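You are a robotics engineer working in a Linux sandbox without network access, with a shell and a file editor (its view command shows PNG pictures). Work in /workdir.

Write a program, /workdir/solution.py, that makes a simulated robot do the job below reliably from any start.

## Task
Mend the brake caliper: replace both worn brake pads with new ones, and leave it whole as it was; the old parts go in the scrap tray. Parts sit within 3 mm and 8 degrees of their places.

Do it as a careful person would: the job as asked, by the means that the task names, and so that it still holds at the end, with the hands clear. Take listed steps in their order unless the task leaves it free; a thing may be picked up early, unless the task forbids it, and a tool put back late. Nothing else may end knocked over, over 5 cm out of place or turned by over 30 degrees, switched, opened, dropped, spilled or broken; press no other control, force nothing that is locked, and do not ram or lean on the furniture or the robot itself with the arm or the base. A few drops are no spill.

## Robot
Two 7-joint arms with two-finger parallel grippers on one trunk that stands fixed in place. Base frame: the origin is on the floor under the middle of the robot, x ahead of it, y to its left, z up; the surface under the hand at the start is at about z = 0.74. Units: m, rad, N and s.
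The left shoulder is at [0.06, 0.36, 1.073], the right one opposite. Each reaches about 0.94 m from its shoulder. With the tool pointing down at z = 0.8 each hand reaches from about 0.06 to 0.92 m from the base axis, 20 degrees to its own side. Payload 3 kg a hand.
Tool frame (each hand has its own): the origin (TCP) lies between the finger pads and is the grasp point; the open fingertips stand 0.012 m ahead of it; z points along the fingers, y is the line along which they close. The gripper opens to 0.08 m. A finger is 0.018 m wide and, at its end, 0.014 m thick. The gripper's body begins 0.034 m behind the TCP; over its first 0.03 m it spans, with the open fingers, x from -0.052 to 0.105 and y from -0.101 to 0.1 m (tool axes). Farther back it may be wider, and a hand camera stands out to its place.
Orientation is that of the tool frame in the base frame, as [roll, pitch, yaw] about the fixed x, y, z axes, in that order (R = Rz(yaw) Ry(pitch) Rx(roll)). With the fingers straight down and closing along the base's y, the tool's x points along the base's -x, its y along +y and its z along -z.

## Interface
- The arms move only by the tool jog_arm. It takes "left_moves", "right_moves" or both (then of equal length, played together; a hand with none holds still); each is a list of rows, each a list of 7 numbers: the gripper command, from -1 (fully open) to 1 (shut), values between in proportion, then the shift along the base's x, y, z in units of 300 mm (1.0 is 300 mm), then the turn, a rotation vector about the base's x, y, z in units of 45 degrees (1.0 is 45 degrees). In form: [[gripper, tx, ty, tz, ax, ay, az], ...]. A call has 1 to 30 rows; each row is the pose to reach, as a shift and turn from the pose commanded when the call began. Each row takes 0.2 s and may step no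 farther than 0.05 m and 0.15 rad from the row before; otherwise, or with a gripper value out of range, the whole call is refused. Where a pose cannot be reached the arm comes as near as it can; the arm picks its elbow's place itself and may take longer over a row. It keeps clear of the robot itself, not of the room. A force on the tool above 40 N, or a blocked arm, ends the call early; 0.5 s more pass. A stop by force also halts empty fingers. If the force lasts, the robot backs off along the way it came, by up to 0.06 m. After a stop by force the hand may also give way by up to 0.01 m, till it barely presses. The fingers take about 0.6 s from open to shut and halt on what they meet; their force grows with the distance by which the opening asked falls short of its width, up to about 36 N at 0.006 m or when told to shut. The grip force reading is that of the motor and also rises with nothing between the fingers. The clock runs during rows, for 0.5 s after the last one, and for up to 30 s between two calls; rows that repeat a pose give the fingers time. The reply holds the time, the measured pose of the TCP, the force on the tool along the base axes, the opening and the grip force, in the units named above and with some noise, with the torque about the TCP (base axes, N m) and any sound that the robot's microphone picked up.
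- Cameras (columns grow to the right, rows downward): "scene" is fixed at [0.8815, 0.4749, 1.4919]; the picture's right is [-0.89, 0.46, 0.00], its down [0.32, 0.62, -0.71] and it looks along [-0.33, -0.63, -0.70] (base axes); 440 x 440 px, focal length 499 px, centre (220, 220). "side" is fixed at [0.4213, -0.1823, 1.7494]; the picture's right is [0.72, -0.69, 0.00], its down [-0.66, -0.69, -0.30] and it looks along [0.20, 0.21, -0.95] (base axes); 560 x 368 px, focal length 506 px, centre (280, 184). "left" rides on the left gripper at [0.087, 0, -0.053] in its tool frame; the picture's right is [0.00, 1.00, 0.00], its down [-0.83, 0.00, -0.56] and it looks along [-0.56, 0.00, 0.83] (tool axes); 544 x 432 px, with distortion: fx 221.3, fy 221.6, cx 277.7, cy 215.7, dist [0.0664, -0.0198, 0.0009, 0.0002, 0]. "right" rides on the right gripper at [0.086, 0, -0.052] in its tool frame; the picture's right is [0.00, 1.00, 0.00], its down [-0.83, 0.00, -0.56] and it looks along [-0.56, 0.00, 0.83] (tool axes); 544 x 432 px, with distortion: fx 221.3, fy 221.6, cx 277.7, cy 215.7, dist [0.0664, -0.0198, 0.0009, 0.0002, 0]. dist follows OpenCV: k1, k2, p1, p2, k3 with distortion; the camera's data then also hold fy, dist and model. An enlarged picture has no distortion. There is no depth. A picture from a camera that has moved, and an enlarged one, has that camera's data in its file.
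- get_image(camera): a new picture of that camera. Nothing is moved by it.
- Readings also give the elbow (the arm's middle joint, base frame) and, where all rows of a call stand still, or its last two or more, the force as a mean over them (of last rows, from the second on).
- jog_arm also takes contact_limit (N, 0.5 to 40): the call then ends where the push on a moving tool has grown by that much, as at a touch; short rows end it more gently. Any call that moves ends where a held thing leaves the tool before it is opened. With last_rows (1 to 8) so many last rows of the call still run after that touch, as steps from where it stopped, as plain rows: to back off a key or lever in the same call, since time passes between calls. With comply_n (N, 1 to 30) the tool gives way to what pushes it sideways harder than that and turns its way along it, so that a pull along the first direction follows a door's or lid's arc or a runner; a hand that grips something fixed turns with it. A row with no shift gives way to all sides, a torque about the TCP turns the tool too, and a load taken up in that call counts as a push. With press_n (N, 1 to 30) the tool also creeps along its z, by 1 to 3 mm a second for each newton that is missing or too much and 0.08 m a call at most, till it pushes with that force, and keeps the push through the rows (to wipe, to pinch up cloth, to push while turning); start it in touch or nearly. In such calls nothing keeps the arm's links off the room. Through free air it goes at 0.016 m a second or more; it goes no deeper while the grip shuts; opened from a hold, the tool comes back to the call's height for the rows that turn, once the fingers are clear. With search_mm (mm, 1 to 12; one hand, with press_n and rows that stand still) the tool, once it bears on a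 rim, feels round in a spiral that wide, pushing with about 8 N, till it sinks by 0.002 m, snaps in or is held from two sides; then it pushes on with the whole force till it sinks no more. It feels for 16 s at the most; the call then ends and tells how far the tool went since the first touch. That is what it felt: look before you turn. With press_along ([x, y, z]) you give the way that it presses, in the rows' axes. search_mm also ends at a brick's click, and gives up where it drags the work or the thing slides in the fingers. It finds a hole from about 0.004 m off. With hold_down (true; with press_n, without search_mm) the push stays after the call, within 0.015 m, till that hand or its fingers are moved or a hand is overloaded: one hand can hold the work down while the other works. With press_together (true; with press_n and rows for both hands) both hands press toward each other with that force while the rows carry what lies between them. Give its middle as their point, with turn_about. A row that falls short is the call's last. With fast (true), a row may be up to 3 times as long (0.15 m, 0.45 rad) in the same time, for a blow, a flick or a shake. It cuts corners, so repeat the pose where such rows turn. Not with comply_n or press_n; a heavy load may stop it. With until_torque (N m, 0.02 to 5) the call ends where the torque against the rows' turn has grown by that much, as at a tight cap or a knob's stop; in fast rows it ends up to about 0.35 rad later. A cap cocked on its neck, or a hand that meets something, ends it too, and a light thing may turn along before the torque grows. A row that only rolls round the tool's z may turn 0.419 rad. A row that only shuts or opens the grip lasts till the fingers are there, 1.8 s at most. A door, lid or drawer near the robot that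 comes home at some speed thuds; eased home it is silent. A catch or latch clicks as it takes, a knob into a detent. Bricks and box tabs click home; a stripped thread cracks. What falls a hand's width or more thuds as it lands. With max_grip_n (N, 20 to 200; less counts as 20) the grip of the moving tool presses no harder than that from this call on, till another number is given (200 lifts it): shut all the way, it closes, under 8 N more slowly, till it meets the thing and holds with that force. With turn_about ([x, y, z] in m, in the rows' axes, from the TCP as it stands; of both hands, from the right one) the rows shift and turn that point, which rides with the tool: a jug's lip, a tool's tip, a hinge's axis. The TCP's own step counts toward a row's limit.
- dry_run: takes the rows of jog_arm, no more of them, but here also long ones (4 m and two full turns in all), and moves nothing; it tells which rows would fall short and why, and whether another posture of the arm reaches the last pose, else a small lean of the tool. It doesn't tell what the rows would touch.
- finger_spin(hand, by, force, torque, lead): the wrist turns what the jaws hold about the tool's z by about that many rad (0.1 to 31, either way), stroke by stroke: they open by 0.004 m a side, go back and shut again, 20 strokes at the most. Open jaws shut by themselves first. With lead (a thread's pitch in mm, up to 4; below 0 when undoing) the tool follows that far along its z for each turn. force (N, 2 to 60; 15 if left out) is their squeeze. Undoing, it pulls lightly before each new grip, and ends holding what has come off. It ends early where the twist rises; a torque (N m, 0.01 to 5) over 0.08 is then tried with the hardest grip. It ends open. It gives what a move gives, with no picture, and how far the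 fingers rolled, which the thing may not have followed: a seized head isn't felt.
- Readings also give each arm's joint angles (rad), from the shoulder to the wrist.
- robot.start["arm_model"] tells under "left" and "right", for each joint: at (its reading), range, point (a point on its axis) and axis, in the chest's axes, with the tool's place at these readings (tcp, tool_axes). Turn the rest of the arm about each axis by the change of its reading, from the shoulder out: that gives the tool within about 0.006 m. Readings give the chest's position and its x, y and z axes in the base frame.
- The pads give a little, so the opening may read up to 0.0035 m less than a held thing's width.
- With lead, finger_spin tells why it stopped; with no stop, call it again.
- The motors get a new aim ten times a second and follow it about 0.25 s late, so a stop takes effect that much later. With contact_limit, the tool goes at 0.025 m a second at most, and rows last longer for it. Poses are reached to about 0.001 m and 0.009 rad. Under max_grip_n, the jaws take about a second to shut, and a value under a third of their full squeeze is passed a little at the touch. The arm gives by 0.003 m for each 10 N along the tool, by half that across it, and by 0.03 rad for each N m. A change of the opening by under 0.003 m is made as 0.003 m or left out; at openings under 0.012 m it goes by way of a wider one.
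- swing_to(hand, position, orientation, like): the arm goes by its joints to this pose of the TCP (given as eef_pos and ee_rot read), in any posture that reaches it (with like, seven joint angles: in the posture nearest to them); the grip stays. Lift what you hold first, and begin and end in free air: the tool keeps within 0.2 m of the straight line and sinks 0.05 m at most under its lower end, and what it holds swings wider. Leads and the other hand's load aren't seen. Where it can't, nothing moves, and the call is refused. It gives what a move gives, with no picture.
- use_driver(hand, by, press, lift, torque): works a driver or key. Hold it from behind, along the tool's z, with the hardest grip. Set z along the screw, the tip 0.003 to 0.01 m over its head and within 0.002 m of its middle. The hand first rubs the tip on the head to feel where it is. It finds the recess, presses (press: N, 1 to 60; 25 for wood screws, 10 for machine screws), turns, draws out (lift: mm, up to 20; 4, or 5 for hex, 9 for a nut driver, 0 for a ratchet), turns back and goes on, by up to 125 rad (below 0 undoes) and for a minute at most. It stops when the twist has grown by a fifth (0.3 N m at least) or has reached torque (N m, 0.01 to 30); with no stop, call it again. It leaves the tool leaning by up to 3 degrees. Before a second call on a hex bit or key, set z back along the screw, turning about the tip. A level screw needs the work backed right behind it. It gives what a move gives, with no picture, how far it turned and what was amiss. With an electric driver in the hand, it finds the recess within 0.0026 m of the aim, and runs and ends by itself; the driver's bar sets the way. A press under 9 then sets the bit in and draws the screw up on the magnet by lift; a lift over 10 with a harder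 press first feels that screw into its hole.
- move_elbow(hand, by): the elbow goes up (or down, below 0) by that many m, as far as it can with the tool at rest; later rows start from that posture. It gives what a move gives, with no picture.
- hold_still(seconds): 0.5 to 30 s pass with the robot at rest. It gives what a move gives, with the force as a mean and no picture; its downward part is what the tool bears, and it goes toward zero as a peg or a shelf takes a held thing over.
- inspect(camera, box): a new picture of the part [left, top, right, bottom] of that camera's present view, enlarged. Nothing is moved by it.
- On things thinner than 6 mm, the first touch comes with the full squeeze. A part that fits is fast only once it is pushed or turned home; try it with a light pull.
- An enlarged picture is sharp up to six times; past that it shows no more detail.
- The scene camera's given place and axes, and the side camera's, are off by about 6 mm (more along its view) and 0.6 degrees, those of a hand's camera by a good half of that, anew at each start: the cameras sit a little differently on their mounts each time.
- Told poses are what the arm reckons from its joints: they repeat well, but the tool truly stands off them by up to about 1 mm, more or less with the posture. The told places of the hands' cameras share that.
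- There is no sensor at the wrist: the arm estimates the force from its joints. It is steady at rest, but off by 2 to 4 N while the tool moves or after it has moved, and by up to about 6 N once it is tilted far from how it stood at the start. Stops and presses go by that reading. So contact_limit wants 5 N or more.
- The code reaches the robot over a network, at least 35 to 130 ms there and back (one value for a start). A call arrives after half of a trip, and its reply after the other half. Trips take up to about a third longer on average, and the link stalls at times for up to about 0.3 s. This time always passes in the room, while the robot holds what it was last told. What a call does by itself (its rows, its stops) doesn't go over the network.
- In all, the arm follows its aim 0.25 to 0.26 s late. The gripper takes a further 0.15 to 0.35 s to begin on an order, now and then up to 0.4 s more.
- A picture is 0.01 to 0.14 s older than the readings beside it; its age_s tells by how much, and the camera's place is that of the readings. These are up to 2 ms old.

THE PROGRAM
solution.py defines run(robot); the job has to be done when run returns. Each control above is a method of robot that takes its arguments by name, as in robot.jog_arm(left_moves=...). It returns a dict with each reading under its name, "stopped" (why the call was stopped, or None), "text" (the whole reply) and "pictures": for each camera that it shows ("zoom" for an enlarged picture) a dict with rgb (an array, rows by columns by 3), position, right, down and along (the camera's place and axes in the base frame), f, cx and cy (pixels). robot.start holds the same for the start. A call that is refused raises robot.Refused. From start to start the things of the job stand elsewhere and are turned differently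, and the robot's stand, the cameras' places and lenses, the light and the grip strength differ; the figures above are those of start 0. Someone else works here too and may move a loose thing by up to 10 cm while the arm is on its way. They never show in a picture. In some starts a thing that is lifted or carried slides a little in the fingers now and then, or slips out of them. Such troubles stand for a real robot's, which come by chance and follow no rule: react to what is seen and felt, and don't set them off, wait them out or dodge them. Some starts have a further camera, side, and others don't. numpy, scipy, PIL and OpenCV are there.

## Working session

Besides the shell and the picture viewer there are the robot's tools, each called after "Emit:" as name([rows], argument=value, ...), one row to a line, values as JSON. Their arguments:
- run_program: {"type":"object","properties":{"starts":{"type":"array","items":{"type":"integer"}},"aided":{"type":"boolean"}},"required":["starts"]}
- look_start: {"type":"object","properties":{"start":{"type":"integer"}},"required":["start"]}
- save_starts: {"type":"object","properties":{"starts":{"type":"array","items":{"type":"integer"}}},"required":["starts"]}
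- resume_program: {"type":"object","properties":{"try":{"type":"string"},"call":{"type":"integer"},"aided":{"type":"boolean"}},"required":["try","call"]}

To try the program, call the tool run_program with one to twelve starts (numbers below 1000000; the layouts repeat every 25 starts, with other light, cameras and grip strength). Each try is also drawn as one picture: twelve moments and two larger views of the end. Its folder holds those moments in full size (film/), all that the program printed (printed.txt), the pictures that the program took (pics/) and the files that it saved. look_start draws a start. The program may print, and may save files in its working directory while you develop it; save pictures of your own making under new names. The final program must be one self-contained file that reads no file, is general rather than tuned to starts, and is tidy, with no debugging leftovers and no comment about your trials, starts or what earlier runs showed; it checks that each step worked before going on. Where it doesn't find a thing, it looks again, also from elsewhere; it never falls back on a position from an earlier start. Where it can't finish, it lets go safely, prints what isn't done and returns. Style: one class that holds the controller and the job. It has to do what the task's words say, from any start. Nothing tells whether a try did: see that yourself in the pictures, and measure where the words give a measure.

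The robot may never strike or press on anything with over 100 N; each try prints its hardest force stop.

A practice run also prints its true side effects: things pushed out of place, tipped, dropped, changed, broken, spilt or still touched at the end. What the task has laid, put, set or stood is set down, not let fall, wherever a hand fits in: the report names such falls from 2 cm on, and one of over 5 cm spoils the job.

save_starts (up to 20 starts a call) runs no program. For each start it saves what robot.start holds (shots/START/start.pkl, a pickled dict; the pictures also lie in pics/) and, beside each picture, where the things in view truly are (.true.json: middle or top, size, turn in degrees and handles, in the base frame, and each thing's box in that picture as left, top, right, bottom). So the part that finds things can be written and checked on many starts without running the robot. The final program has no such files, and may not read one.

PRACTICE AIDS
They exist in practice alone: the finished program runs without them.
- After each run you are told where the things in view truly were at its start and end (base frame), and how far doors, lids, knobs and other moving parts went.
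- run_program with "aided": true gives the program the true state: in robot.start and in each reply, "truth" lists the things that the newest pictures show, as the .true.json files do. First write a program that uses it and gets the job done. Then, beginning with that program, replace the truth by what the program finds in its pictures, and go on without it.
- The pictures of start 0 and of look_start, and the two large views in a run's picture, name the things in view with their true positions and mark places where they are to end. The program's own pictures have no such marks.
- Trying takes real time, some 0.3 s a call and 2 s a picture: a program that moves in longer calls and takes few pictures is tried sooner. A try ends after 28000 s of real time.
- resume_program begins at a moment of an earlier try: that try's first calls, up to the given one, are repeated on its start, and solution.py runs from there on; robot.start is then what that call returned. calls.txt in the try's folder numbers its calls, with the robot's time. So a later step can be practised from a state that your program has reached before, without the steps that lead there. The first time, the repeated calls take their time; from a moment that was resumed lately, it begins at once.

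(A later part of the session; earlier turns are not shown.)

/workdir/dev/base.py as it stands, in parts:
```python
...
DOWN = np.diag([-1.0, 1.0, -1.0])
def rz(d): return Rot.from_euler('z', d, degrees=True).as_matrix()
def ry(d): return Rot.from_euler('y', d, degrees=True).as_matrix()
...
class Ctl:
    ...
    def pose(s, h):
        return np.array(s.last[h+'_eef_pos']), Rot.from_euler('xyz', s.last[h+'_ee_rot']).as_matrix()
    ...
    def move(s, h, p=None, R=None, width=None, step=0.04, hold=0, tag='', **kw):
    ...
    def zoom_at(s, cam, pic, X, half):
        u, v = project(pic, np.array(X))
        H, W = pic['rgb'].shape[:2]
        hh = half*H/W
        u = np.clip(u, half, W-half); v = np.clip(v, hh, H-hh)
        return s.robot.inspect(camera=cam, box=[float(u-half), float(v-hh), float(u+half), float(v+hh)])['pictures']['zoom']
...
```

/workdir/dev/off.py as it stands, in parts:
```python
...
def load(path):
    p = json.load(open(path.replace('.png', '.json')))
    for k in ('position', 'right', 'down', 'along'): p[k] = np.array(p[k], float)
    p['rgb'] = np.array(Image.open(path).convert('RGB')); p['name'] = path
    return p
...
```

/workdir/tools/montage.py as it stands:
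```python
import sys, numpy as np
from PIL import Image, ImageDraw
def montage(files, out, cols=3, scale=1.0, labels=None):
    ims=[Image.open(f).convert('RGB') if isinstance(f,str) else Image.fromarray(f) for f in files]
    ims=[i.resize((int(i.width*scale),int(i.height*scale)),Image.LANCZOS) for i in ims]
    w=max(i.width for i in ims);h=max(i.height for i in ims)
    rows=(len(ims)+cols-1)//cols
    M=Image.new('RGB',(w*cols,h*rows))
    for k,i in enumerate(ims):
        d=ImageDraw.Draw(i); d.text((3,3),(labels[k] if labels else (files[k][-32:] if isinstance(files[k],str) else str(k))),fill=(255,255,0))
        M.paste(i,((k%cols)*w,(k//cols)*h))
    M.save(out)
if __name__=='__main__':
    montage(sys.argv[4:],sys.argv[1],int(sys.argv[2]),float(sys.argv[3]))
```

View /workdir/pics/m.png

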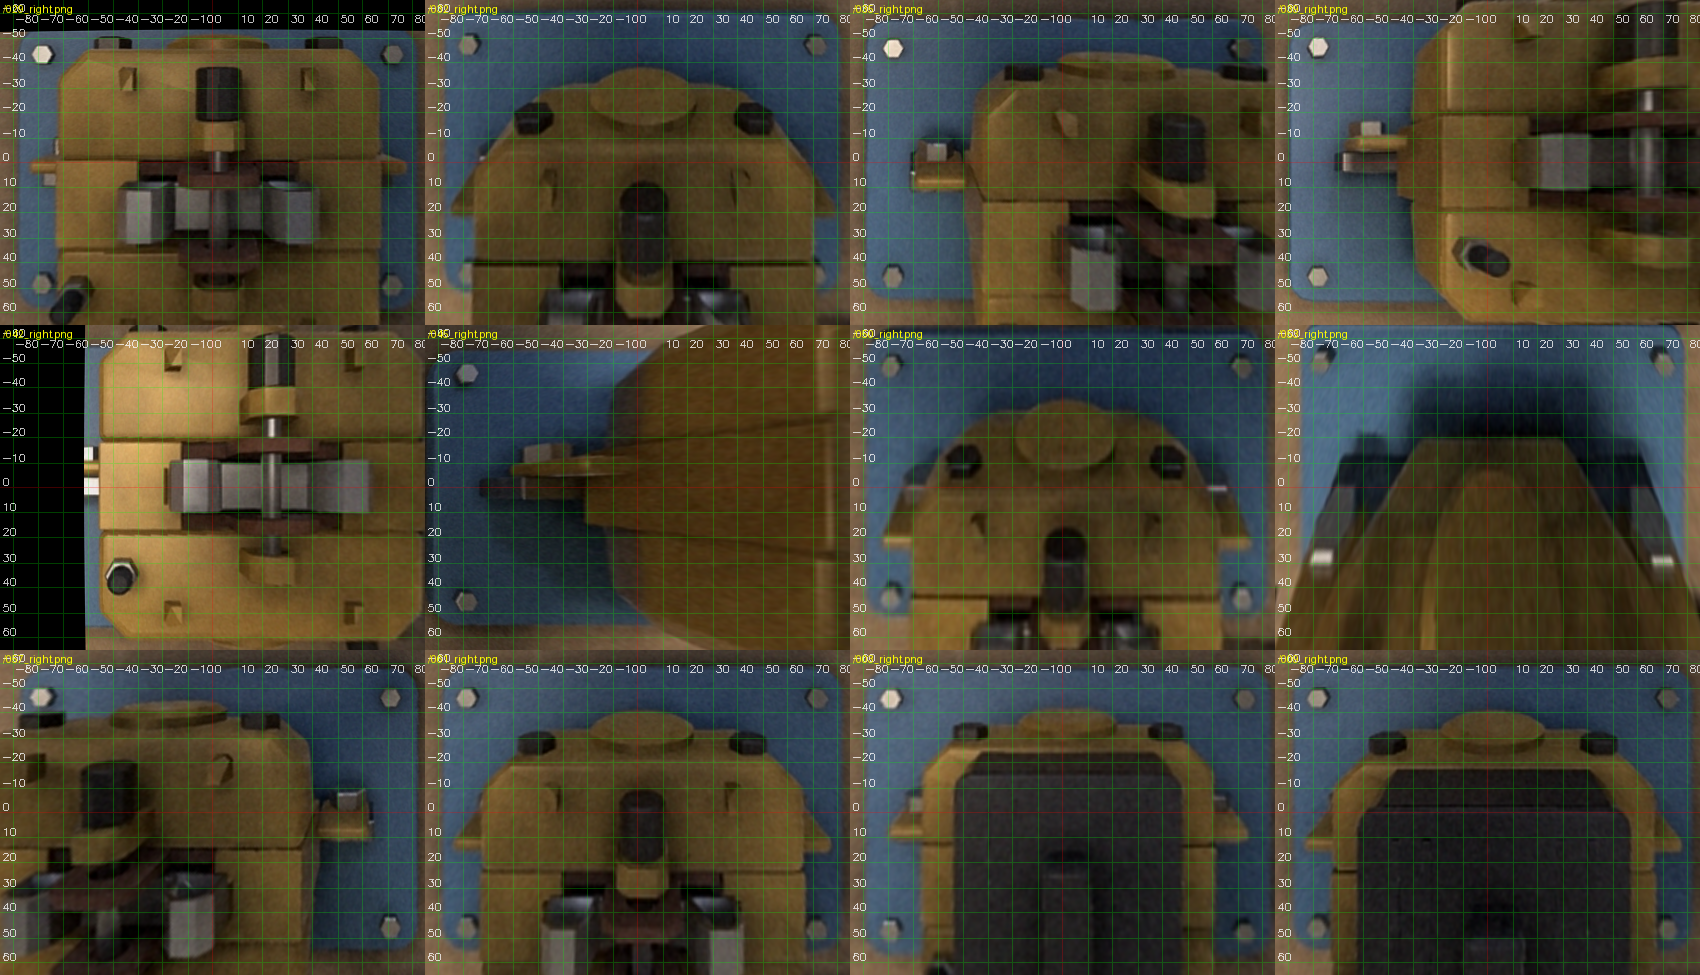

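```bash
cd /workdir && python3 tools/montage.py pics/m.png 4 0.75 $(for i in 1 2 3 4 5 6 7 8 9 10 11; do echo shots/$i/pics/000_left.png; done) shots/7/pics/000_right.png; python3 - <<'EOF'
import json,pickle,numpy as np
from scipy.spatial.transform import Rotation as Rot
np.set_printoptions(precision=4,suppress=True,linewidth=200)
for i in range(12):
    s=pickle.load(open(f'/workdir/shots/{i}/start.pkl','rb'))
    for h in ('left','right'):
        p=s['pictures'][h]; R=Rot.from_euler('xyz',s[h+'_ee_rot']).as_matrix()
        print(i,h,R.T@(p['position']-s[h+'_eef_pos']),R.T@p['along'],R.T@p['right'],p['f'],p['fy'],p['cx'],p['cy'],p['dist'],p['rgb'].shape, p['model'])
EOF
```

```text
0 left [ 0.0872  0.0003 -0.0536] [-0.5623  0.0001  0.827 ] [-0.0005  1.     -0.0004] 221.3 221.6 277.7 215.7 [ 0.0664 -0.0198  0.0009  0.0002  0.    ] (432, 544, 3) radial
0 right [ 0.0858  0.0011 -0.0518] [-0.5624 -0.0007  0.827 ] [-0.0008  1.      0.0002] 221.3 221.6 277.7 215.7 [ 0.0664 -0.0198  0.0009  0.0002  0.    ] (432, 544, 3) radial
1 left [ 0.087  -0.0008 -0.054 ] [-0.5624  0.0005  0.8268] [-0.002   1.     -0.0019] 221.3 221.6 277.7 215.7 [ 0.0664 -0.0198  0.0009  0.0002  0.    ] (432, 544, 3) radial
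1 right [ 0.0879 -0.0004 -0.0537] [-0.563   0.0008  0.8265] [-0.0014  1.     -0.002 ] 221.3 221.6 277.7 215.7 [ 0.0664 -0.0198  0.0009  0.0002  0.    ] (432, 544, 3) radial
2 left [ 0.0869 -0.0004 -0.0538] [-0.5622 -0.0007  0.827 ] [-0.0002  1.      0.0007] 221.3 221.6 277.7 215.7 [ 0.0664 -0.0198  0.0009  0.0002  0.    ] (432, 544, 3) radial
2 right [ 0.0875  0.0005 -0.0539] [-0.5614 -0.0004  0.8275] [0.0003 1.     0.0006] 221.3 221.6 277.7 215.7 [ 0.0664 -0.0198  0.0009  0.0002  0.    ] (432, 544, 3) radial
3 left [ 0.0859  0.0002 -0.054 ] [-0.5613  0.0007  0.8276] [ 0.0007  1.     -0.0003] 221.3 221.6 277.7 215.7 [ 0.0664 -0.0198  0.0009  0.0002  0.    ] (432, 544, 3) radial
3 right [ 0.0854 -0.0008 -0.0538] [-0.5614 -0.0005  0.8276] [0.0007 1.     0.0009] 221.3 221.6 277.7 215.7 [ 0.0664 -0.0198  0.0009  0.0002  0.    ] (432, 544, 3) radial
4 left [ 0.0862 -0.0006 -0.054 ] [-0.5612  0.      0.8277] [0.0005 1.     0.0004] 221.3 221.6 277.7 215.7 [ 0.0664 -0.0198  0.0009  0.0002  0.    ] (432, 544, 3) radial
4 right [ 0.0866 -0.001  -0.0538] [-0.56    0.0012  0.8284] [-0.0001  1.     -0.0014] 221.3 221.6 277.7 215.7 [ 0.0664 -0.0198  0.0009  0.0002  0.    ] (432, 544, 3) radial
5 left [ 0.0862 -0.0003 -0.054 ] [-0.5625 -0.0008  0.8268] [-0.0011  1.      0.0002] 221.3 221.6 277.7 215.7 [ 0.0664 -0.0198  0.0009  0.0002  0.    ] (432, 544, 3) radial
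5 right [ 0.0865 -0.0009 -0.0535] [-0.5623 -0.0003  0.8269] [-0.0004  1.      0.0002] 221.3 221.6 277.7 215.7 [ 0.0664 -0.0198  0.0009  0.0002  0.    ] (432, 544, 3) radial
6 left [ 0.0868 -0.0006 -0.0541] [-0.5621 -0.0013  0.8271] [-0.0012  1.      0.0006] 221.3 221.6 277.7 215.7 [ 0.0664 -0.0198  0.0009  0.0002  0.    ] (432, 544, 3) radial
6 right [ 0.088  -0.0003 -0.0538] [-0.5631 -0.0006  0.8264] [0.0002 1.     0.001 ] 221.3 221.6 277.7 215.7 [ 0.0664 -0.0198  0.0009  0.0002  0.    ] (432, 544, 3) radial
7 left [ 0.0867 -0.0006 -0.054 ] [-0.5622 -0.0008  0.827 ] [-0.0013  1.      0.0002] 221.3 221.6 277.7 215.7 [ 0.0664 -0.0198  0.0009  0.0002  0.    ] (432, 544, 3) radial
7 right [ 0.0873 -0.0005 -0.0538] [-0.5616 -0.001   0.8274] [-0.002   1.     -0.0001] 221.3 221.6 277.7 215.7 [ 0.0664 -0.0198  0.0009  0.0002  0.    ] (432, 544, 3) radial
8 left [ 0.087   0.0005 -0.0536] [-0.5626 -0.0002  0.8267] [-0.0014  1.     -0.0007] 221.3 221.6 277.7 215.7 [ 0.0664 -0.0198  0.0009  0.0002  0.    ] (432, 544, 3) radial
8 right [ 0.0863  0.0011 -0.0534] [-0.5623 -0.0012  0.827 ] [-0.0017  1.      0.0003] 221.3 221.6 277.7 215.7 [ 0.0664 -0.0198  0.0009  0.0002  0.    ] (432, 544, 3) radial
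9 left [ 0.0866  0.0008 -0.0538] [-0.5626  0.0013  0.8267] [ 0.0003  1.     -0.0014] 221.3 221.6 277.7 215.7 [ 0.0664 -0.0198  0.0009  0.0002  0.    ] (432, 544, 3) radial
9 right [ 0.0854  0.0009 -0.0539] [-0.5623  0.0008  0.8269] [-0.0002  1.     -0.0011] 221.3 221.6 277.7 215.7 [ 0.0664 -0.0198  0.0009  0.0002  0.    ] (432, 544, 3) radial
10 left [ 0.0871 -0.0009 -0.0539] [-0.5601  0.0019  0.8284] [ 0.001   1.     -0.0016] 221.3 221.6 277.7 215.7 [ 0.0664 -0.0198  0.0009  0.0002  0.    ] (432, 544, 3) radial
10 right [ 0.0878  0.0002 -0.0538] [-0.5606  0.0004  0.8281] [ 0.0001  1.     -0.0004] 221.3 221.6 277.7 215.7 [ 0.0664 -0.0198  0.0009  0.0002  0.    ] (432, 544, 3) radial
11 left [ 0.086   0.     -0.0538] [-0.5622  0.0019  0.8269] [ 0.0006  1.     -0.002 ] 221.3 221.6 277.7 215.7 [ 0.0664 -0.0198  0.0009  0.0002  0.    ] (432, 544, 3) radial
11 right [ 0.0855 -0.001  -0.054 ] [-0.5626  0.0017  0.8268] [ 0.0003  1.     -0.0019] 221.3 221.6 277.7 215.7 [ 0.0664 -0.0198  0.0009  0.0002  0.    ] (432, 544, 3) radial
```

View /workdir/pics/m.png

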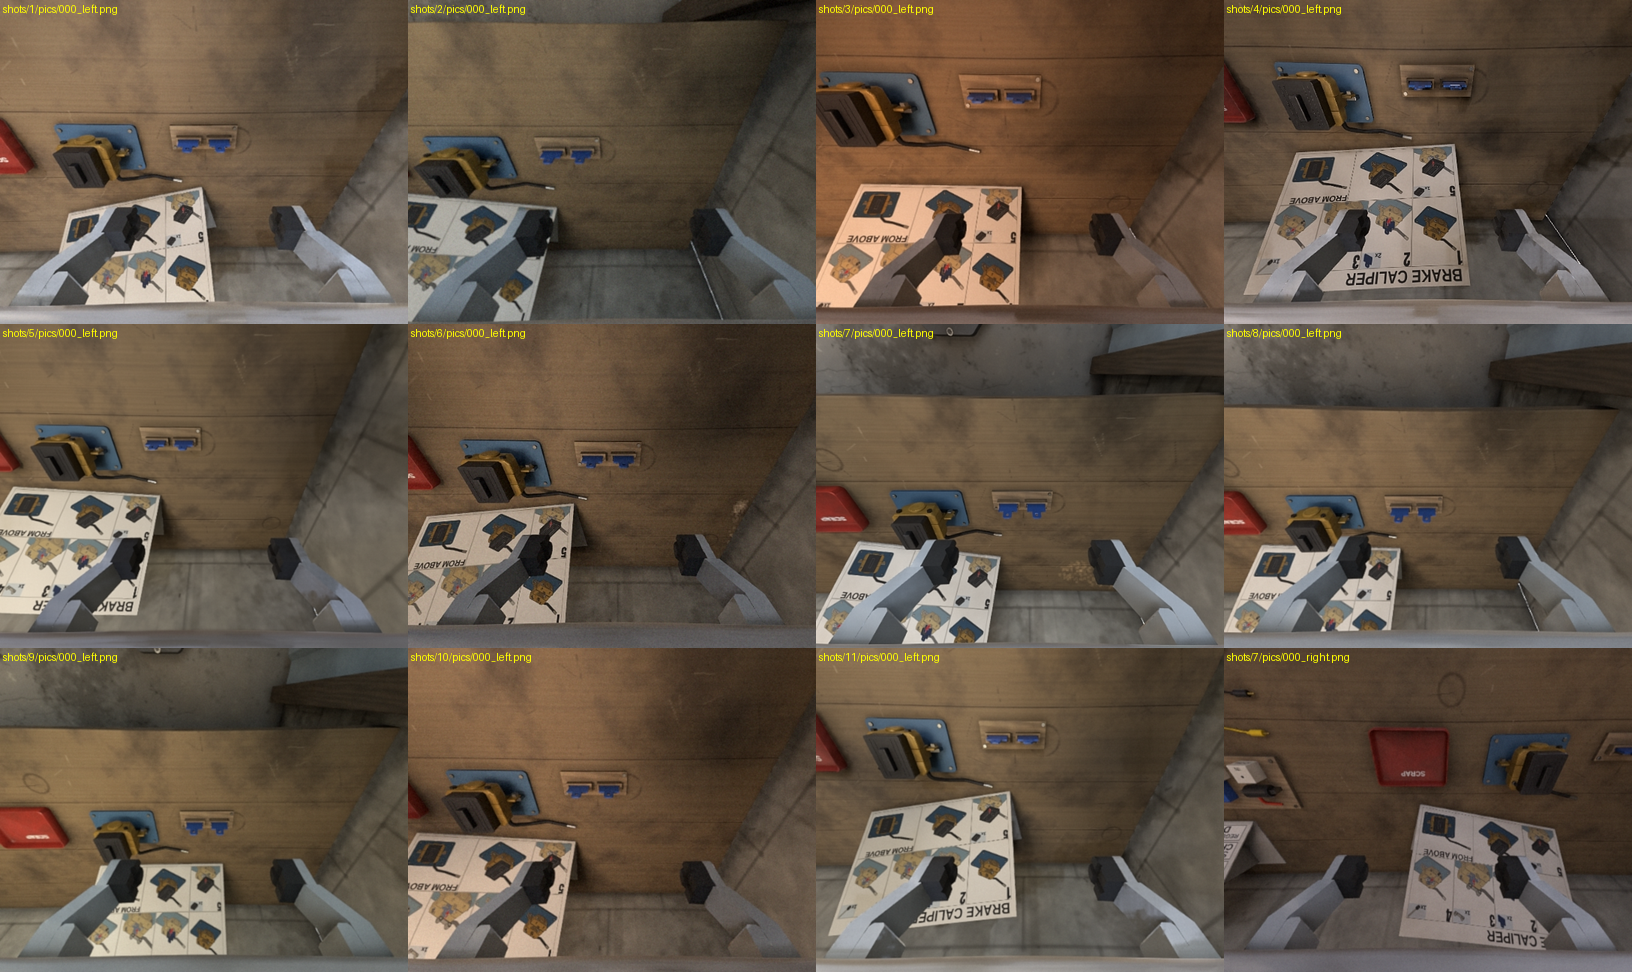

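```bash
cd /workdir && cat > /tmp/a.py <<'EOF'
import sys,re; sys.path[:0]=['/workdir/dev','/workdir/tools']
from off import *
L=[l for l in open('runs/005_start0/printed.txt') if ' p [' in l]
P=[(np.array(eval(re.search(r'p (\[.*?\])',l).group(1))),np.array(eval(re.search(r' r (\[.*?\])',l).group(1)))) for l in L]
for f in sorted(glob.glob('runs/005_start0/pics/*_right.png'))[1:]:
    p=load(f); best=None
    for t,r in P:
        R=Rot.from_euler('xyz',r).as_matrix(); o=R.T@(p['position']-t)
        d=np.linalg.norm(o-[.086,0,-.052])
        if best is None or d<best[0]: best=(d,o,R.T@p['along'],R.T@p['right'],t,r)
    print(f[-14:],*best[1:])
EOF
python3 /tmp/a.py
```

```text
/032_right.png [ 0.086   0.0012 -0.0522] [-0.5615  0.0002  0.8274] [0.0003 1.     0.0001] [ 0.6354 -0.0607  0.8499] [ 3.14   0.003 -3.14 ]
/035_right.png [ 0.085   0.0005 -0.0522] [-0.5629  0.0009  0.8265] [-0.0007  1.     -0.0014] [ 0.6547 -0.0595  0.8547] [ 3.142  0.005 -2.353]
/039_right.png [ 0.0849  0.0003 -0.0523] [-0.5631  0.0001  0.8264] [-0.0011  1.     -0.0009] [ 0.655  -0.0596  0.8551] [ 3.14   0.002 -1.566]
/042_right.png [ 0.0842  0.0003 -0.0519] [-0.5637  0.001   0.826 ] [ 0.0012  1.     -0.0004] [ 0.6554 -0.0006  0.8693] [ 3.139  0.    -1.571]
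/045_right.png [ 0.0848  0.0003 -0.052 ] [-0.5633 -0.0017  0.8262] [-0.0017  1.      0.0009] [ 0.6548 -0.1021  0.8228] [-3.137  0.278 -1.557]
/050_right.png [ 0.086   0.0004 -0.0524] [-0.5618  0.0016  0.8273] [ 0.0016  1.     -0.0008] [ 0.5849 -0.0598  0.8895] [-3.133 -0.004  3.131]
/053_right.png [ 0.0859  0.0009 -0.0521] [-0.561   0.0009  0.8277] [ 0.0014  1.0001 -0.0002] [ 0.5755 -0.0602  0.815 ] [3.137 0.346 3.129]
/057_right.png [ 0.0861 -0.     -0.0519] [-0.562   0.001   0.8271] [ 0.0004  1.     -0.0009] [ 0.6545 -0.0597  0.8554] [-3.136 -0.003  2.351]
/061_right.png [ 0.086   0.0013 -0.0524] [-0.5618 -0.0014  0.8272] [-0.0022  1.      0.0002] [ 0.6552 -0.061   0.8703] [-3.137 -0.003  3.138]
```

```bash
cd /workdir && cat > solution.py <<'EOF'
import sys, os
sys.path.insert(0, '/workdir/dev')
from base import *
def run(robot):
    c = Ctl(robot)
    T = [t for t in robot.start['truth'] if t['name'] == 'dust cover'][0]
    C = np.array(T['centre'][:2] + [0.81])
    data = []
    for h, o, sy in (('right', 'left', -1), ('left', 'right', 1)):
        c.move(o, [0.45, -0.36*sy, 1.05], DOWN)
        c.move(h, C + [-0.03, 0, 0.14], DOWN)
        for yaw, pitch, d in ((0,0,(-0.03,0,0.14)), (0,0,(0,0,0.06)), (0,0,(-0.06,0,0.07)), (0,0,(0.0,0.06*sy,0.10)), (-45*sy,0,(0,0,0.10)), (-90*sy,0,(0,0,0.10)), (-135*sy,0,(-0.02,0,0.12)), (-45*sy,0,(-0.01,0,0.07)), (45*sy,0,(0,0,0.10)), (90*sy,0,(0,0,0.10)), (0,-20,(-0.02,0,0.12)), (0,15,(-0.1,0,0.12)), (0,0,(-0.2,0,0.02))):
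            c.move(h, C + d, rz(yaw) @ ry(pitch) @ DOWN, hold=2)
            r = c.last
            pic = c.pic(h)
            z = c.zoom_at(h, pic, C + [0, 0, -0.05], 130)
            data.append(dict(h=h, pose=c.pose(h), q=r[h+'_joint angles'], full=pic, zoom=z, C=C))
            p, R = c.pose(h)
            print('   cam', R.T @ (pic['position']-p), R.T @ pic['along'], R.T @ pic['right'])
        c.move(h, C + [-0.13, 0, 0.1], DOWN)
        for w in (0.08, 0.06, 0.04, 0.02, 0.008):
            c.move(h, width=w, hold=3)
            pic = c.pic(h)
            z = c.zoom_at(h, pic, c.pose(h)[0], 60 + 1000*w)
            data.append(dict(h=h, pose=c.pose(h), w=c.last[h+'_grip_width'], full=pic, zoom=z, C=C))
        c.move(h, width=0.08)
    pickle.dump(data, open('cal.pkl', 'wb'))
EOF
```

```text
(no output)
```

Emit:
run_program(starts=[0,5,10], aided=true)

```text
start 0: the program ran to its end; ended at 99 s after 116 calls; force stops 0; side effects: none; picture: runs/014_start0/film.png
truly, at the start (base frame, m): new brake pad middle [0.629, 0.209, 0.776], turned -90.0 degrees; new brake pad middle [0.629, 0.141, 0.776], turned -90.0 degrees; dust cover middle [0.655, -0.06, 0.828], turned -90.0 degrees; scrap tray top [0.645, -0.325, 0.744], turned -90.0 degrees; scrap tray middle [0.645, -0.325, 0.754], turned -90.0 degrees
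truly, at the end (base frame, m): new brake pad middle [0.629, 0.209, 0.776], turned -90.0 degrees; new brake pad middle [0.629, 0.141, 0.776], turned -90.0 degrees; dust cover middle [0.655, -0.06, 0.828], turned -90.0 degrees; scrap tray top [0.645, -0.325, 0.744], turned -90.0 degrees; scrap tray middle [0.645, -0.325, 0.754], turned -90.0 degrees; leaflet middle [0.916, -0.025, 0.873], turned -83.0 degrees; black plug middle [0.527, -0.635, 0.746], turned -180.0 degrees; blue plug middle [0.459, -0.65, 0.746], turned -180.0 degrees; yellow plug middle [0.597, -0.645, 0.746], turned -180.0 degrees
-0.002   0.8263] [-0.0007  1.      0.002 ]
 left t 72.2 p [0.6444, -0.0602, 0.8801] r [-3.142, 0.0, 2.354] F [0.8, -0.2, -0.3] M [0.09, -0.03, 0.03] w 0.0799 g 0.1   q  cmd-meas [ 0.6  0.2 -0.1]
   cam [ 0.087   0.     -0.0533] [-0.5617 -0.0014  0.8273] [-0.0008  1.      0.001 ]
 left t 76.0 p [0.6548, -0.0601, 0.9099] r [-3.14, 0.004, -2.356] F [-0.1, 0.3, -1.2] M [-0.09, -0.11, -0.05] w 0.0799 g 0.1   q  cmd-meas [0.2 0.1 0.1]
   cam [ 0.0868  0.0007 -0.0537] [-0.5623  0.      0.827 ] [-0.0005  1.     -0.0005]
 left t 78.6 p [0.6549, -0.06, 0.9094] r [-3.142, 0.002, -1.569] F [0.1, 0.0, -0.3] M [-0.06, -0.21, -0.09] w 0.0799 g 0.0   q  cmd-meas [0.1 0.  0.6]
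   cam [ 0.0863  0.0007 -0.054 ] [-0.5618 -0.0004  0.8273] [-0.0005  1.      0.0002]
 left t 82.4 p [0.6352, -0.0609, 0.9298] r [-3.141, 0.346, 3.138] F [0.2, 0.9, 0.1] M [-0.13, -0.04, -0.04] w 0.0799 g 0.0   q  cmd-meas [-0.2  0.9  0.2]
   cam [ 0.087   0.0004 -0.0539] [-0.5618  0.001   0.8273] [-0.0006  1.     -0.0017]
 left t 84.6 p [0.555, -0.0599, 0.9303] r [3.14, -0.262, -3.14] F [-0.2, 0.1, 0.4] M [0.06, -0.13, 0.01] w 0.0799 g 0.0   q  cmd-meas [ 0.  -0.1 -0.3]
   cam [ 0.0873  0.0003 -0.0535] [-0.5616  0.0002  0.8275] [-0.0006  1.     -0.0005]
 left t 86.6 p [0.4549, -0.0604, 0.8301] r [-3.138, -0.002, 3.141] F [1.4, 0.4, -0.3] M [-0.08, -0.01, 0.02] w 0.0799 g 0.1   q  cmd-meas [ 0.1  0.4 -0.1]
   cam [ 0.0872  0.0002 -0.0538] [-0.562   0.0015  0.8272] [ 0.0007  1.     -0.0013]
 left t 88.0 p [0.5249, -0.0603, 0.9104] r [-3.14, -0.004, 3.141] F [1.2, 1.4, 0.5] M [-0.25, 0.15, -0.1] w 0.0799 g 0.0   q  cmd-meas [ 0.1  0.3 -0.4]
 left t 89.4 p [0.525, -0.0601, 0.91] r [-3.138, -0.002, 3.141] F [1.1, 1.6, 1.0] M [-0.27, 0.09, -0.1] w 0.0799 g 0.0   q  cmd-meas [0.  0.1 0. ]
 left t 91.4 p [0.525, -0.0601, 0.91] r [-3.14, -0.002, 3.141] F [1.1, 1.6, 1.0] M [-0.28, 0.1, -0.13] w 0.0601 g 0.1   q  cmd-meas [0.  0.1 0. ]
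 left t 93.6 p [0.525, -0.0601, 0.91] r [-3.138, -0.002, 3.141] F [1.1, 1.6, 0.9] M [-0.27, 0.09, -0.11] w 0.04 g 0.0   q  cmd-meas [0.  0.1 0. ]
 left t 95.6 p [0.525, -0.0601, 0.91] r [-3.138, -0.002, 3.141] F [1.1, 1.6, 0.9] M [-0.28, 0.1, -0.12] w 0.02 g 0.0   q  cmd-meas [0.  0.1 0. ]
 left t 97.6 p [0.525, -0.0601, 0.91] r [-3.138, -0.002, 3.141] F [1.1, 1.5, 0.9] M [-0.27, 0.09, -0.11] w 0.008 g 0.1   q  cmd-meas [0.  0.1 0. ]
 left t 99.4 p [0.525, -0.0601, 0.91] r [-3.138, -0.002, 3.141] F [1.2, 1.6, 0.9] M [-0.28, 0.11, -0.12] w 0.0799 g 0.2   q  cmd-meas [0.  0.1 0. ]

start 5: the program ran to its end; ended at 98 s after 116 calls; force stops 0; side effects: none; picture: runs/014_start5/film.png
truly, at the start (base frame, m): new brake pad middle [0.679, 0.259, 0.776], turned -90.0 degrees; new brake pad middle [0.679, 0.191, 0.776], turned -90.0 degrees; dust cover middle [0.705, -0.01, 0.828], turned -90.0 degrees; scrap tray top [0.695, -0.275, 0.744], turned -90.0 degrees; scrap tray middle [0.695, -0.275, 0.754], turned -90.0 degrees
truly, at the end (base frame, m): new brake pad middle [0.679, 0.259, 0.776], turned -90.0 degrees; new brake pad middle [0.679, 0.191, 0.776], turned -90.0 degrees; dust cover middle [0.705, -0.01, 0.828], turned -90.0 degrees; scrap tray top [0.695, -0.275, 0.744], turned -90.0 degrees; scrap tray middle [0.695, -0.275, 0.754], turned -90.0 degrees; leaflet middle [0.936, -0.051, 0.873], turned -95.0 degrees; blue plug middle [0.509, -0.6, 0.746], turned -180.0 degrees; black plug middle [0.577, -0.585, 0.746], turned -180.0 degrees; yellow plug middle [0.647, -0.595, 0.746], turned -180.0 degrees
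.6 p [0.6954, -0.0104, 0.8803] r [-3.136, 0.0, 2.356] F [-0.3, -1.4, 1.2] M [0.05, 0.03, -0.02] w 0.0801 g 0.1   q  cmd-meas [-0.4  0.4 -0.3]
   cam [ 0.0861 -0.0002 -0.0539] [-0.5619  0.0002  0.8272] [-0.0012  1.     -0.0011]
 left t 75.4 p [0.7047, -0.0104, 0.9103] r [3.142, -0.004, -2.358] F [-0.1, 0.9, 0.8] M [-0.13, 0.0, -0.13] w 0.0801 g 0.0   q  cmd-meas [ 0.3  0.4 -0.3]
   cam [ 0.0867 -0.0008 -0.0538] [-0.5631  0.0001  0.8264] [-0.0014  1.0001 -0.0011]
 left t 78.0 p [0.7047, -0.0105, 0.9101] r [3.142, 0.002, -1.569] F [-1.9, -0.4, 0.3] M [0.07, -0.19, -0.15] w 0.0801 g 0.0   q  cmd-meas [ 0.3  0.5 -0.1]
   cam [ 0.0871 -0.0004 -0.0538] [-0.5626 -0.0003  0.8266] [-0.0017  1.     -0.0009]
 left t 81.7 p [0.6854, -0.0102, 0.9298] r [3.14, 0.349, 3.14] F [-1.8, 0.4, 0.9] M [-0.02, -0.16, -0.18] w 0.0801 g 0.0   q  cmd-meas [-0.4  0.2  0.2]
   cam [ 0.0864 -0.0002 -0.0539] [-0.5629 -0.0008  0.8264] [-0.0007  1.      0.0005]
 left t 83.9 p [0.6055, -0.01, 0.9301] r [-3.14, -0.26, -3.138] F [0.5, -1.9, 0.0] M [0.08, 0.06, -0.19] w 0.0801 g 0.0   q  cmd-meas [-0.5  0.  -0.1]
   cam [ 0.0865 -0.0005 -0.0541] [-0.562  -0.0008  0.8271] [-0.0012  1.      0.0001]
 left t 85.9 p [0.5046, -0.0102, 0.8305] r [-3.14, 0.0, 3.138] F [0.3, -1.1, -0.2] M [0.23, 0.17, -0.08] w 0.0801 g 0.0   q  cmd-meas [ 0.4  0.2 -0.5]
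   cam [ 0.0861 -0.0005 -0.054 ] [-0.5615 -0.0004  0.8275] [-0.0017  1.     -0.0007]
 left t 87.2 p [0.5754, -0.01, 0.9101] r [-3.14, -0.004, 3.137] F [-0.6, -1.7, -0.4] M [0.15, -0.07, -0.09] w 0.0801 g 0.0   q  cmd-meas [-0.4  0.  -0.1]
 left t 88.6 p [0.5752, -0.0101, 0.9099] r [-3.14, -0.002, 3.138] F [-0.5, -1.5, -0.2] M [0.16, -0.08, -0.09] w 0.0801 g 0.1   q  cmd-meas [-0.2  0.1  0.1]
 left t 90.6 p [0.5752, -0.0101, 0.9099] r [-3.14, -0.002, 3.138] F [-0.5, -1.5, -0.1] M [0.16, -0.07, -0.1] w 0.06 g 0.1   q  cmd-meas [-0.2  0.1  0.1]
 left t 92.6 p [0.5752, -0.0101, 0.9099] r [-3.14, -0.002, 3.138] F [-0.5, -1.5, -0.3] M [0.16, -0.08, -0.09] w 0.0399 g 0.1   q  cmd-meas [-0.2  0.1  0.1]
 left t 94.5 p [0.5752, -0.0101, 0.9099] r [-3.14, -0.002, 3.138] F [-0.5, -1.5, -0.2] M [0.16, -0.07, -0.09] w 0.0201 g 0.0   q  cmd-meas [-0.2  0.1  0.1]
 left t 96.3 p [0.5752, -0.0101, 0.9099] r [-3.14, -0.002, 3.138] F [-0.4, -1.5, -0.2] M [0.16, -0.07, -0.09] w 0.008 g 0.1   q  cmd-meas [-0.2  0.1  0.1]
 left t 98.3 p [0.5752, -0.0101, 0.9099] r [-3.14, -0.002, 3.138] F [-0.5, -1.5, -0.2] M [0.16, -0.08, -0.1] w 0.0801 g 0.1   q  cmd-meas [-0.2  0.1  0.1]

start 10: the program ran to its end; ended at 92 s after 116 calls; force stops 0; side effects: none; picture: runs/014_start10/film.png
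truly, at the start (base frame, m): new brake pad middle [0.579, 0.309, 0.776], turned -90.0 degrees; new brake pad middle [0.579, 0.241, 0.776], turned -90.0 degrees; dust cover middle [0.605, 0.04, 0.828], turned -90.0 degrees; scrap tray top [0.595, -0.225, 0.744], turned -90.0 degrees; scrap tray middle [0.595, -0.225, 0.754], turned -90.0 degrees; leaflet middle [0.839, -0.014, 0.873], turned -95.0 degrees
truly, at the end (base frame, m): new brake pad middle [0.579, 0.309, 0.776], turned -90.0 degrees; new brake pad middle [0.579, 0.241, 0.776], turned -90.0 degrees; dust cover middle [0.605, 0.04, 0.828], turned -90.0 degrees; scrap tray top [0.595, -0.225, 0.744], turned -90.0 degrees; scrap tray middle [0.595, -0.225, 0.754], turned -90.0 degrees; black plug middle [0.477, -0.535, 0.746], turned -180.0 degrees; blue plug middle [0.409, -0.55, 0.746], turned -180.0 degrees; leaflet middle [0.839, -0.014, 0.873], turned -95.0 degrees; yellow plug middle [0.547, -0.545, 0.746], turned -180.0 degrees
4  0.8271] [0.0002 1.     0.0008]
 left t 67.2 p [0.5951, 0.0396, 0.8796] r [-3.14, 0.002, 2.358] F [0.4, 0.7, -1.5] M [-0.06, 0.01, 0.21] w 0.08 g 0.1   q  cmd-meas [-0.1  0.4  0.4]
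   cam [ 0.0868 -0.0007 -0.0541] [-0.5601 -0.0012  0.8284] [-0.001   1.      0.0007]
 left t 70.9 p [0.6052, 0.0392, 0.91] r [3.14, -0.002, -2.355] F [0.0, 2.3, -1.5] M [-0.36, 0.05, 0.14] w 0.08 g 0.1   q  cmd-meas [-0.2  0.8  0. ]
   cam [ 0.0874  0.     -0.0538] [-0.5622  0.0019  0.827 ] [ 0.0011  1.     -0.0016]
 left t 73.3 p [0.6051, 0.0394, 0.9098] r [3.14, -0.002, -1.572] F [0.3, 0.6, -1.7] M [-0.12, 0.1, 0.05] w 0.08 g 0.1   q  cmd-meas [-0.1  0.6  0.2]
   cam [ 0.0872  0.0009 -0.0539] [-0.5628  0.001   0.8266] [-0.0015  1.     -0.0022]
 left t 77.0 p [0.5852, 0.0394, 0.93] r [-3.141, 0.344, -3.142] F [0.0, 1.4, -1.9] M [-0.13, -0.01, 0.08] w 0.08 g 0.0   q  cmd-meas [-0.2  0.6  0. ]
   cam [ 0.0871 -0.0008 -0.0538] [-0.5615  0.0003  0.8275] [-0.0004  1.     -0.0008]
 left t 79.0 p [0.5054, 0.0395, 0.9304] r [3.138, -0.26, -3.14] F [0.2, 1.4, -1.8] M [-0.2, 0.13, 0.15] w 0.08 g 0.0   q  cmd-meas [-0.4  0.5 -0.4]
   cam [ 0.0874 -0.0006 -0.0536] [-0.5614  0.0005  0.8276] [ 0.0003  1.     -0.0005]
 left t 80.9 p [0.4051, 0.04, 0.8304] r [-3.14, -0.004, 3.142] F [0.6, 0.9, -0.5] M [-0.05, 0.02, 0.25] w 0.08 g 0.0   q  cmd-meas [-0.1  0.  -0.4]
   cam [ 0.0871 -0.001  -0.054 ] [-0.5611  0.0009  0.8279] [ 0.0003  1.     -0.0008]
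 left t 82.2 p [0.4759, 0.0399, 0.9107] r [-3.14, -0.007, 3.141] F [-1.8, 2.1, -1.6] M [-0.41, -0.38, 0.2] w 0.08 g 0.0   q  cmd-meas [-0.9  0.1 -0.7]
 left t 83.5 p [0.4756, 0.0399, 0.9103] r [-3.14, -0.005, 3.142] F [-1.5, 1.6, -0.8] M [-0.31, -0.35, 0.23] w 0.08 g 0.1   q  cmd-meas [-0.6  0.1 -0.3]
 left t 85.4 p [0.4756, 0.0399, 0.9103] r [-3.14, -0.005, 3.142] F [-1.5, 1.7, -0.7] M [-0.33, -0.35, 0.21] w 0.06 g 0.0   q  cmd-meas [-0.6  0.1 -0.3]
 left t 87.3 p [0.4756, 0.0399, 0.9103] r [-3.14, -0.005, 3.142] F [-1.4, 1.7, -0.7] M [-0.31, -0.34, 0.21] w 0.04 g 0.1   q  cmd-meas [-0.6  0.1 -0.3]
 left t 89.1 p [0.4756, 0.0399, 0.9103] r [-3.14, -0.005, 3.142] F [-1.6, 1.6, -0.6] M [-0.34, -0.33, 0.22] w 0.02 g 0.0   q  cmd-meas [-0.6  0.1 -0.3]
 left t 90.8 p [0.4756, 0.0399, 0.9103] r [-3.14, -0.005, 3.142] F [-1.5, 1.8, -0.5] M [-0.34, -0.34, 0.22] w 0.008 g 0.1   q  cmd-meas [-0.6  0.1 -0.3]
 left t 92.5 p [0.4756, 0.0399, 0.9103] r [-3.14, -0.005, 3.142] F [-1.4, 1.6, -0.7] M [-0.35, -0.32, 0.23] w 0.08 g 0.0   q  cmd-meas [-0.6  0.1 -0.3]
```

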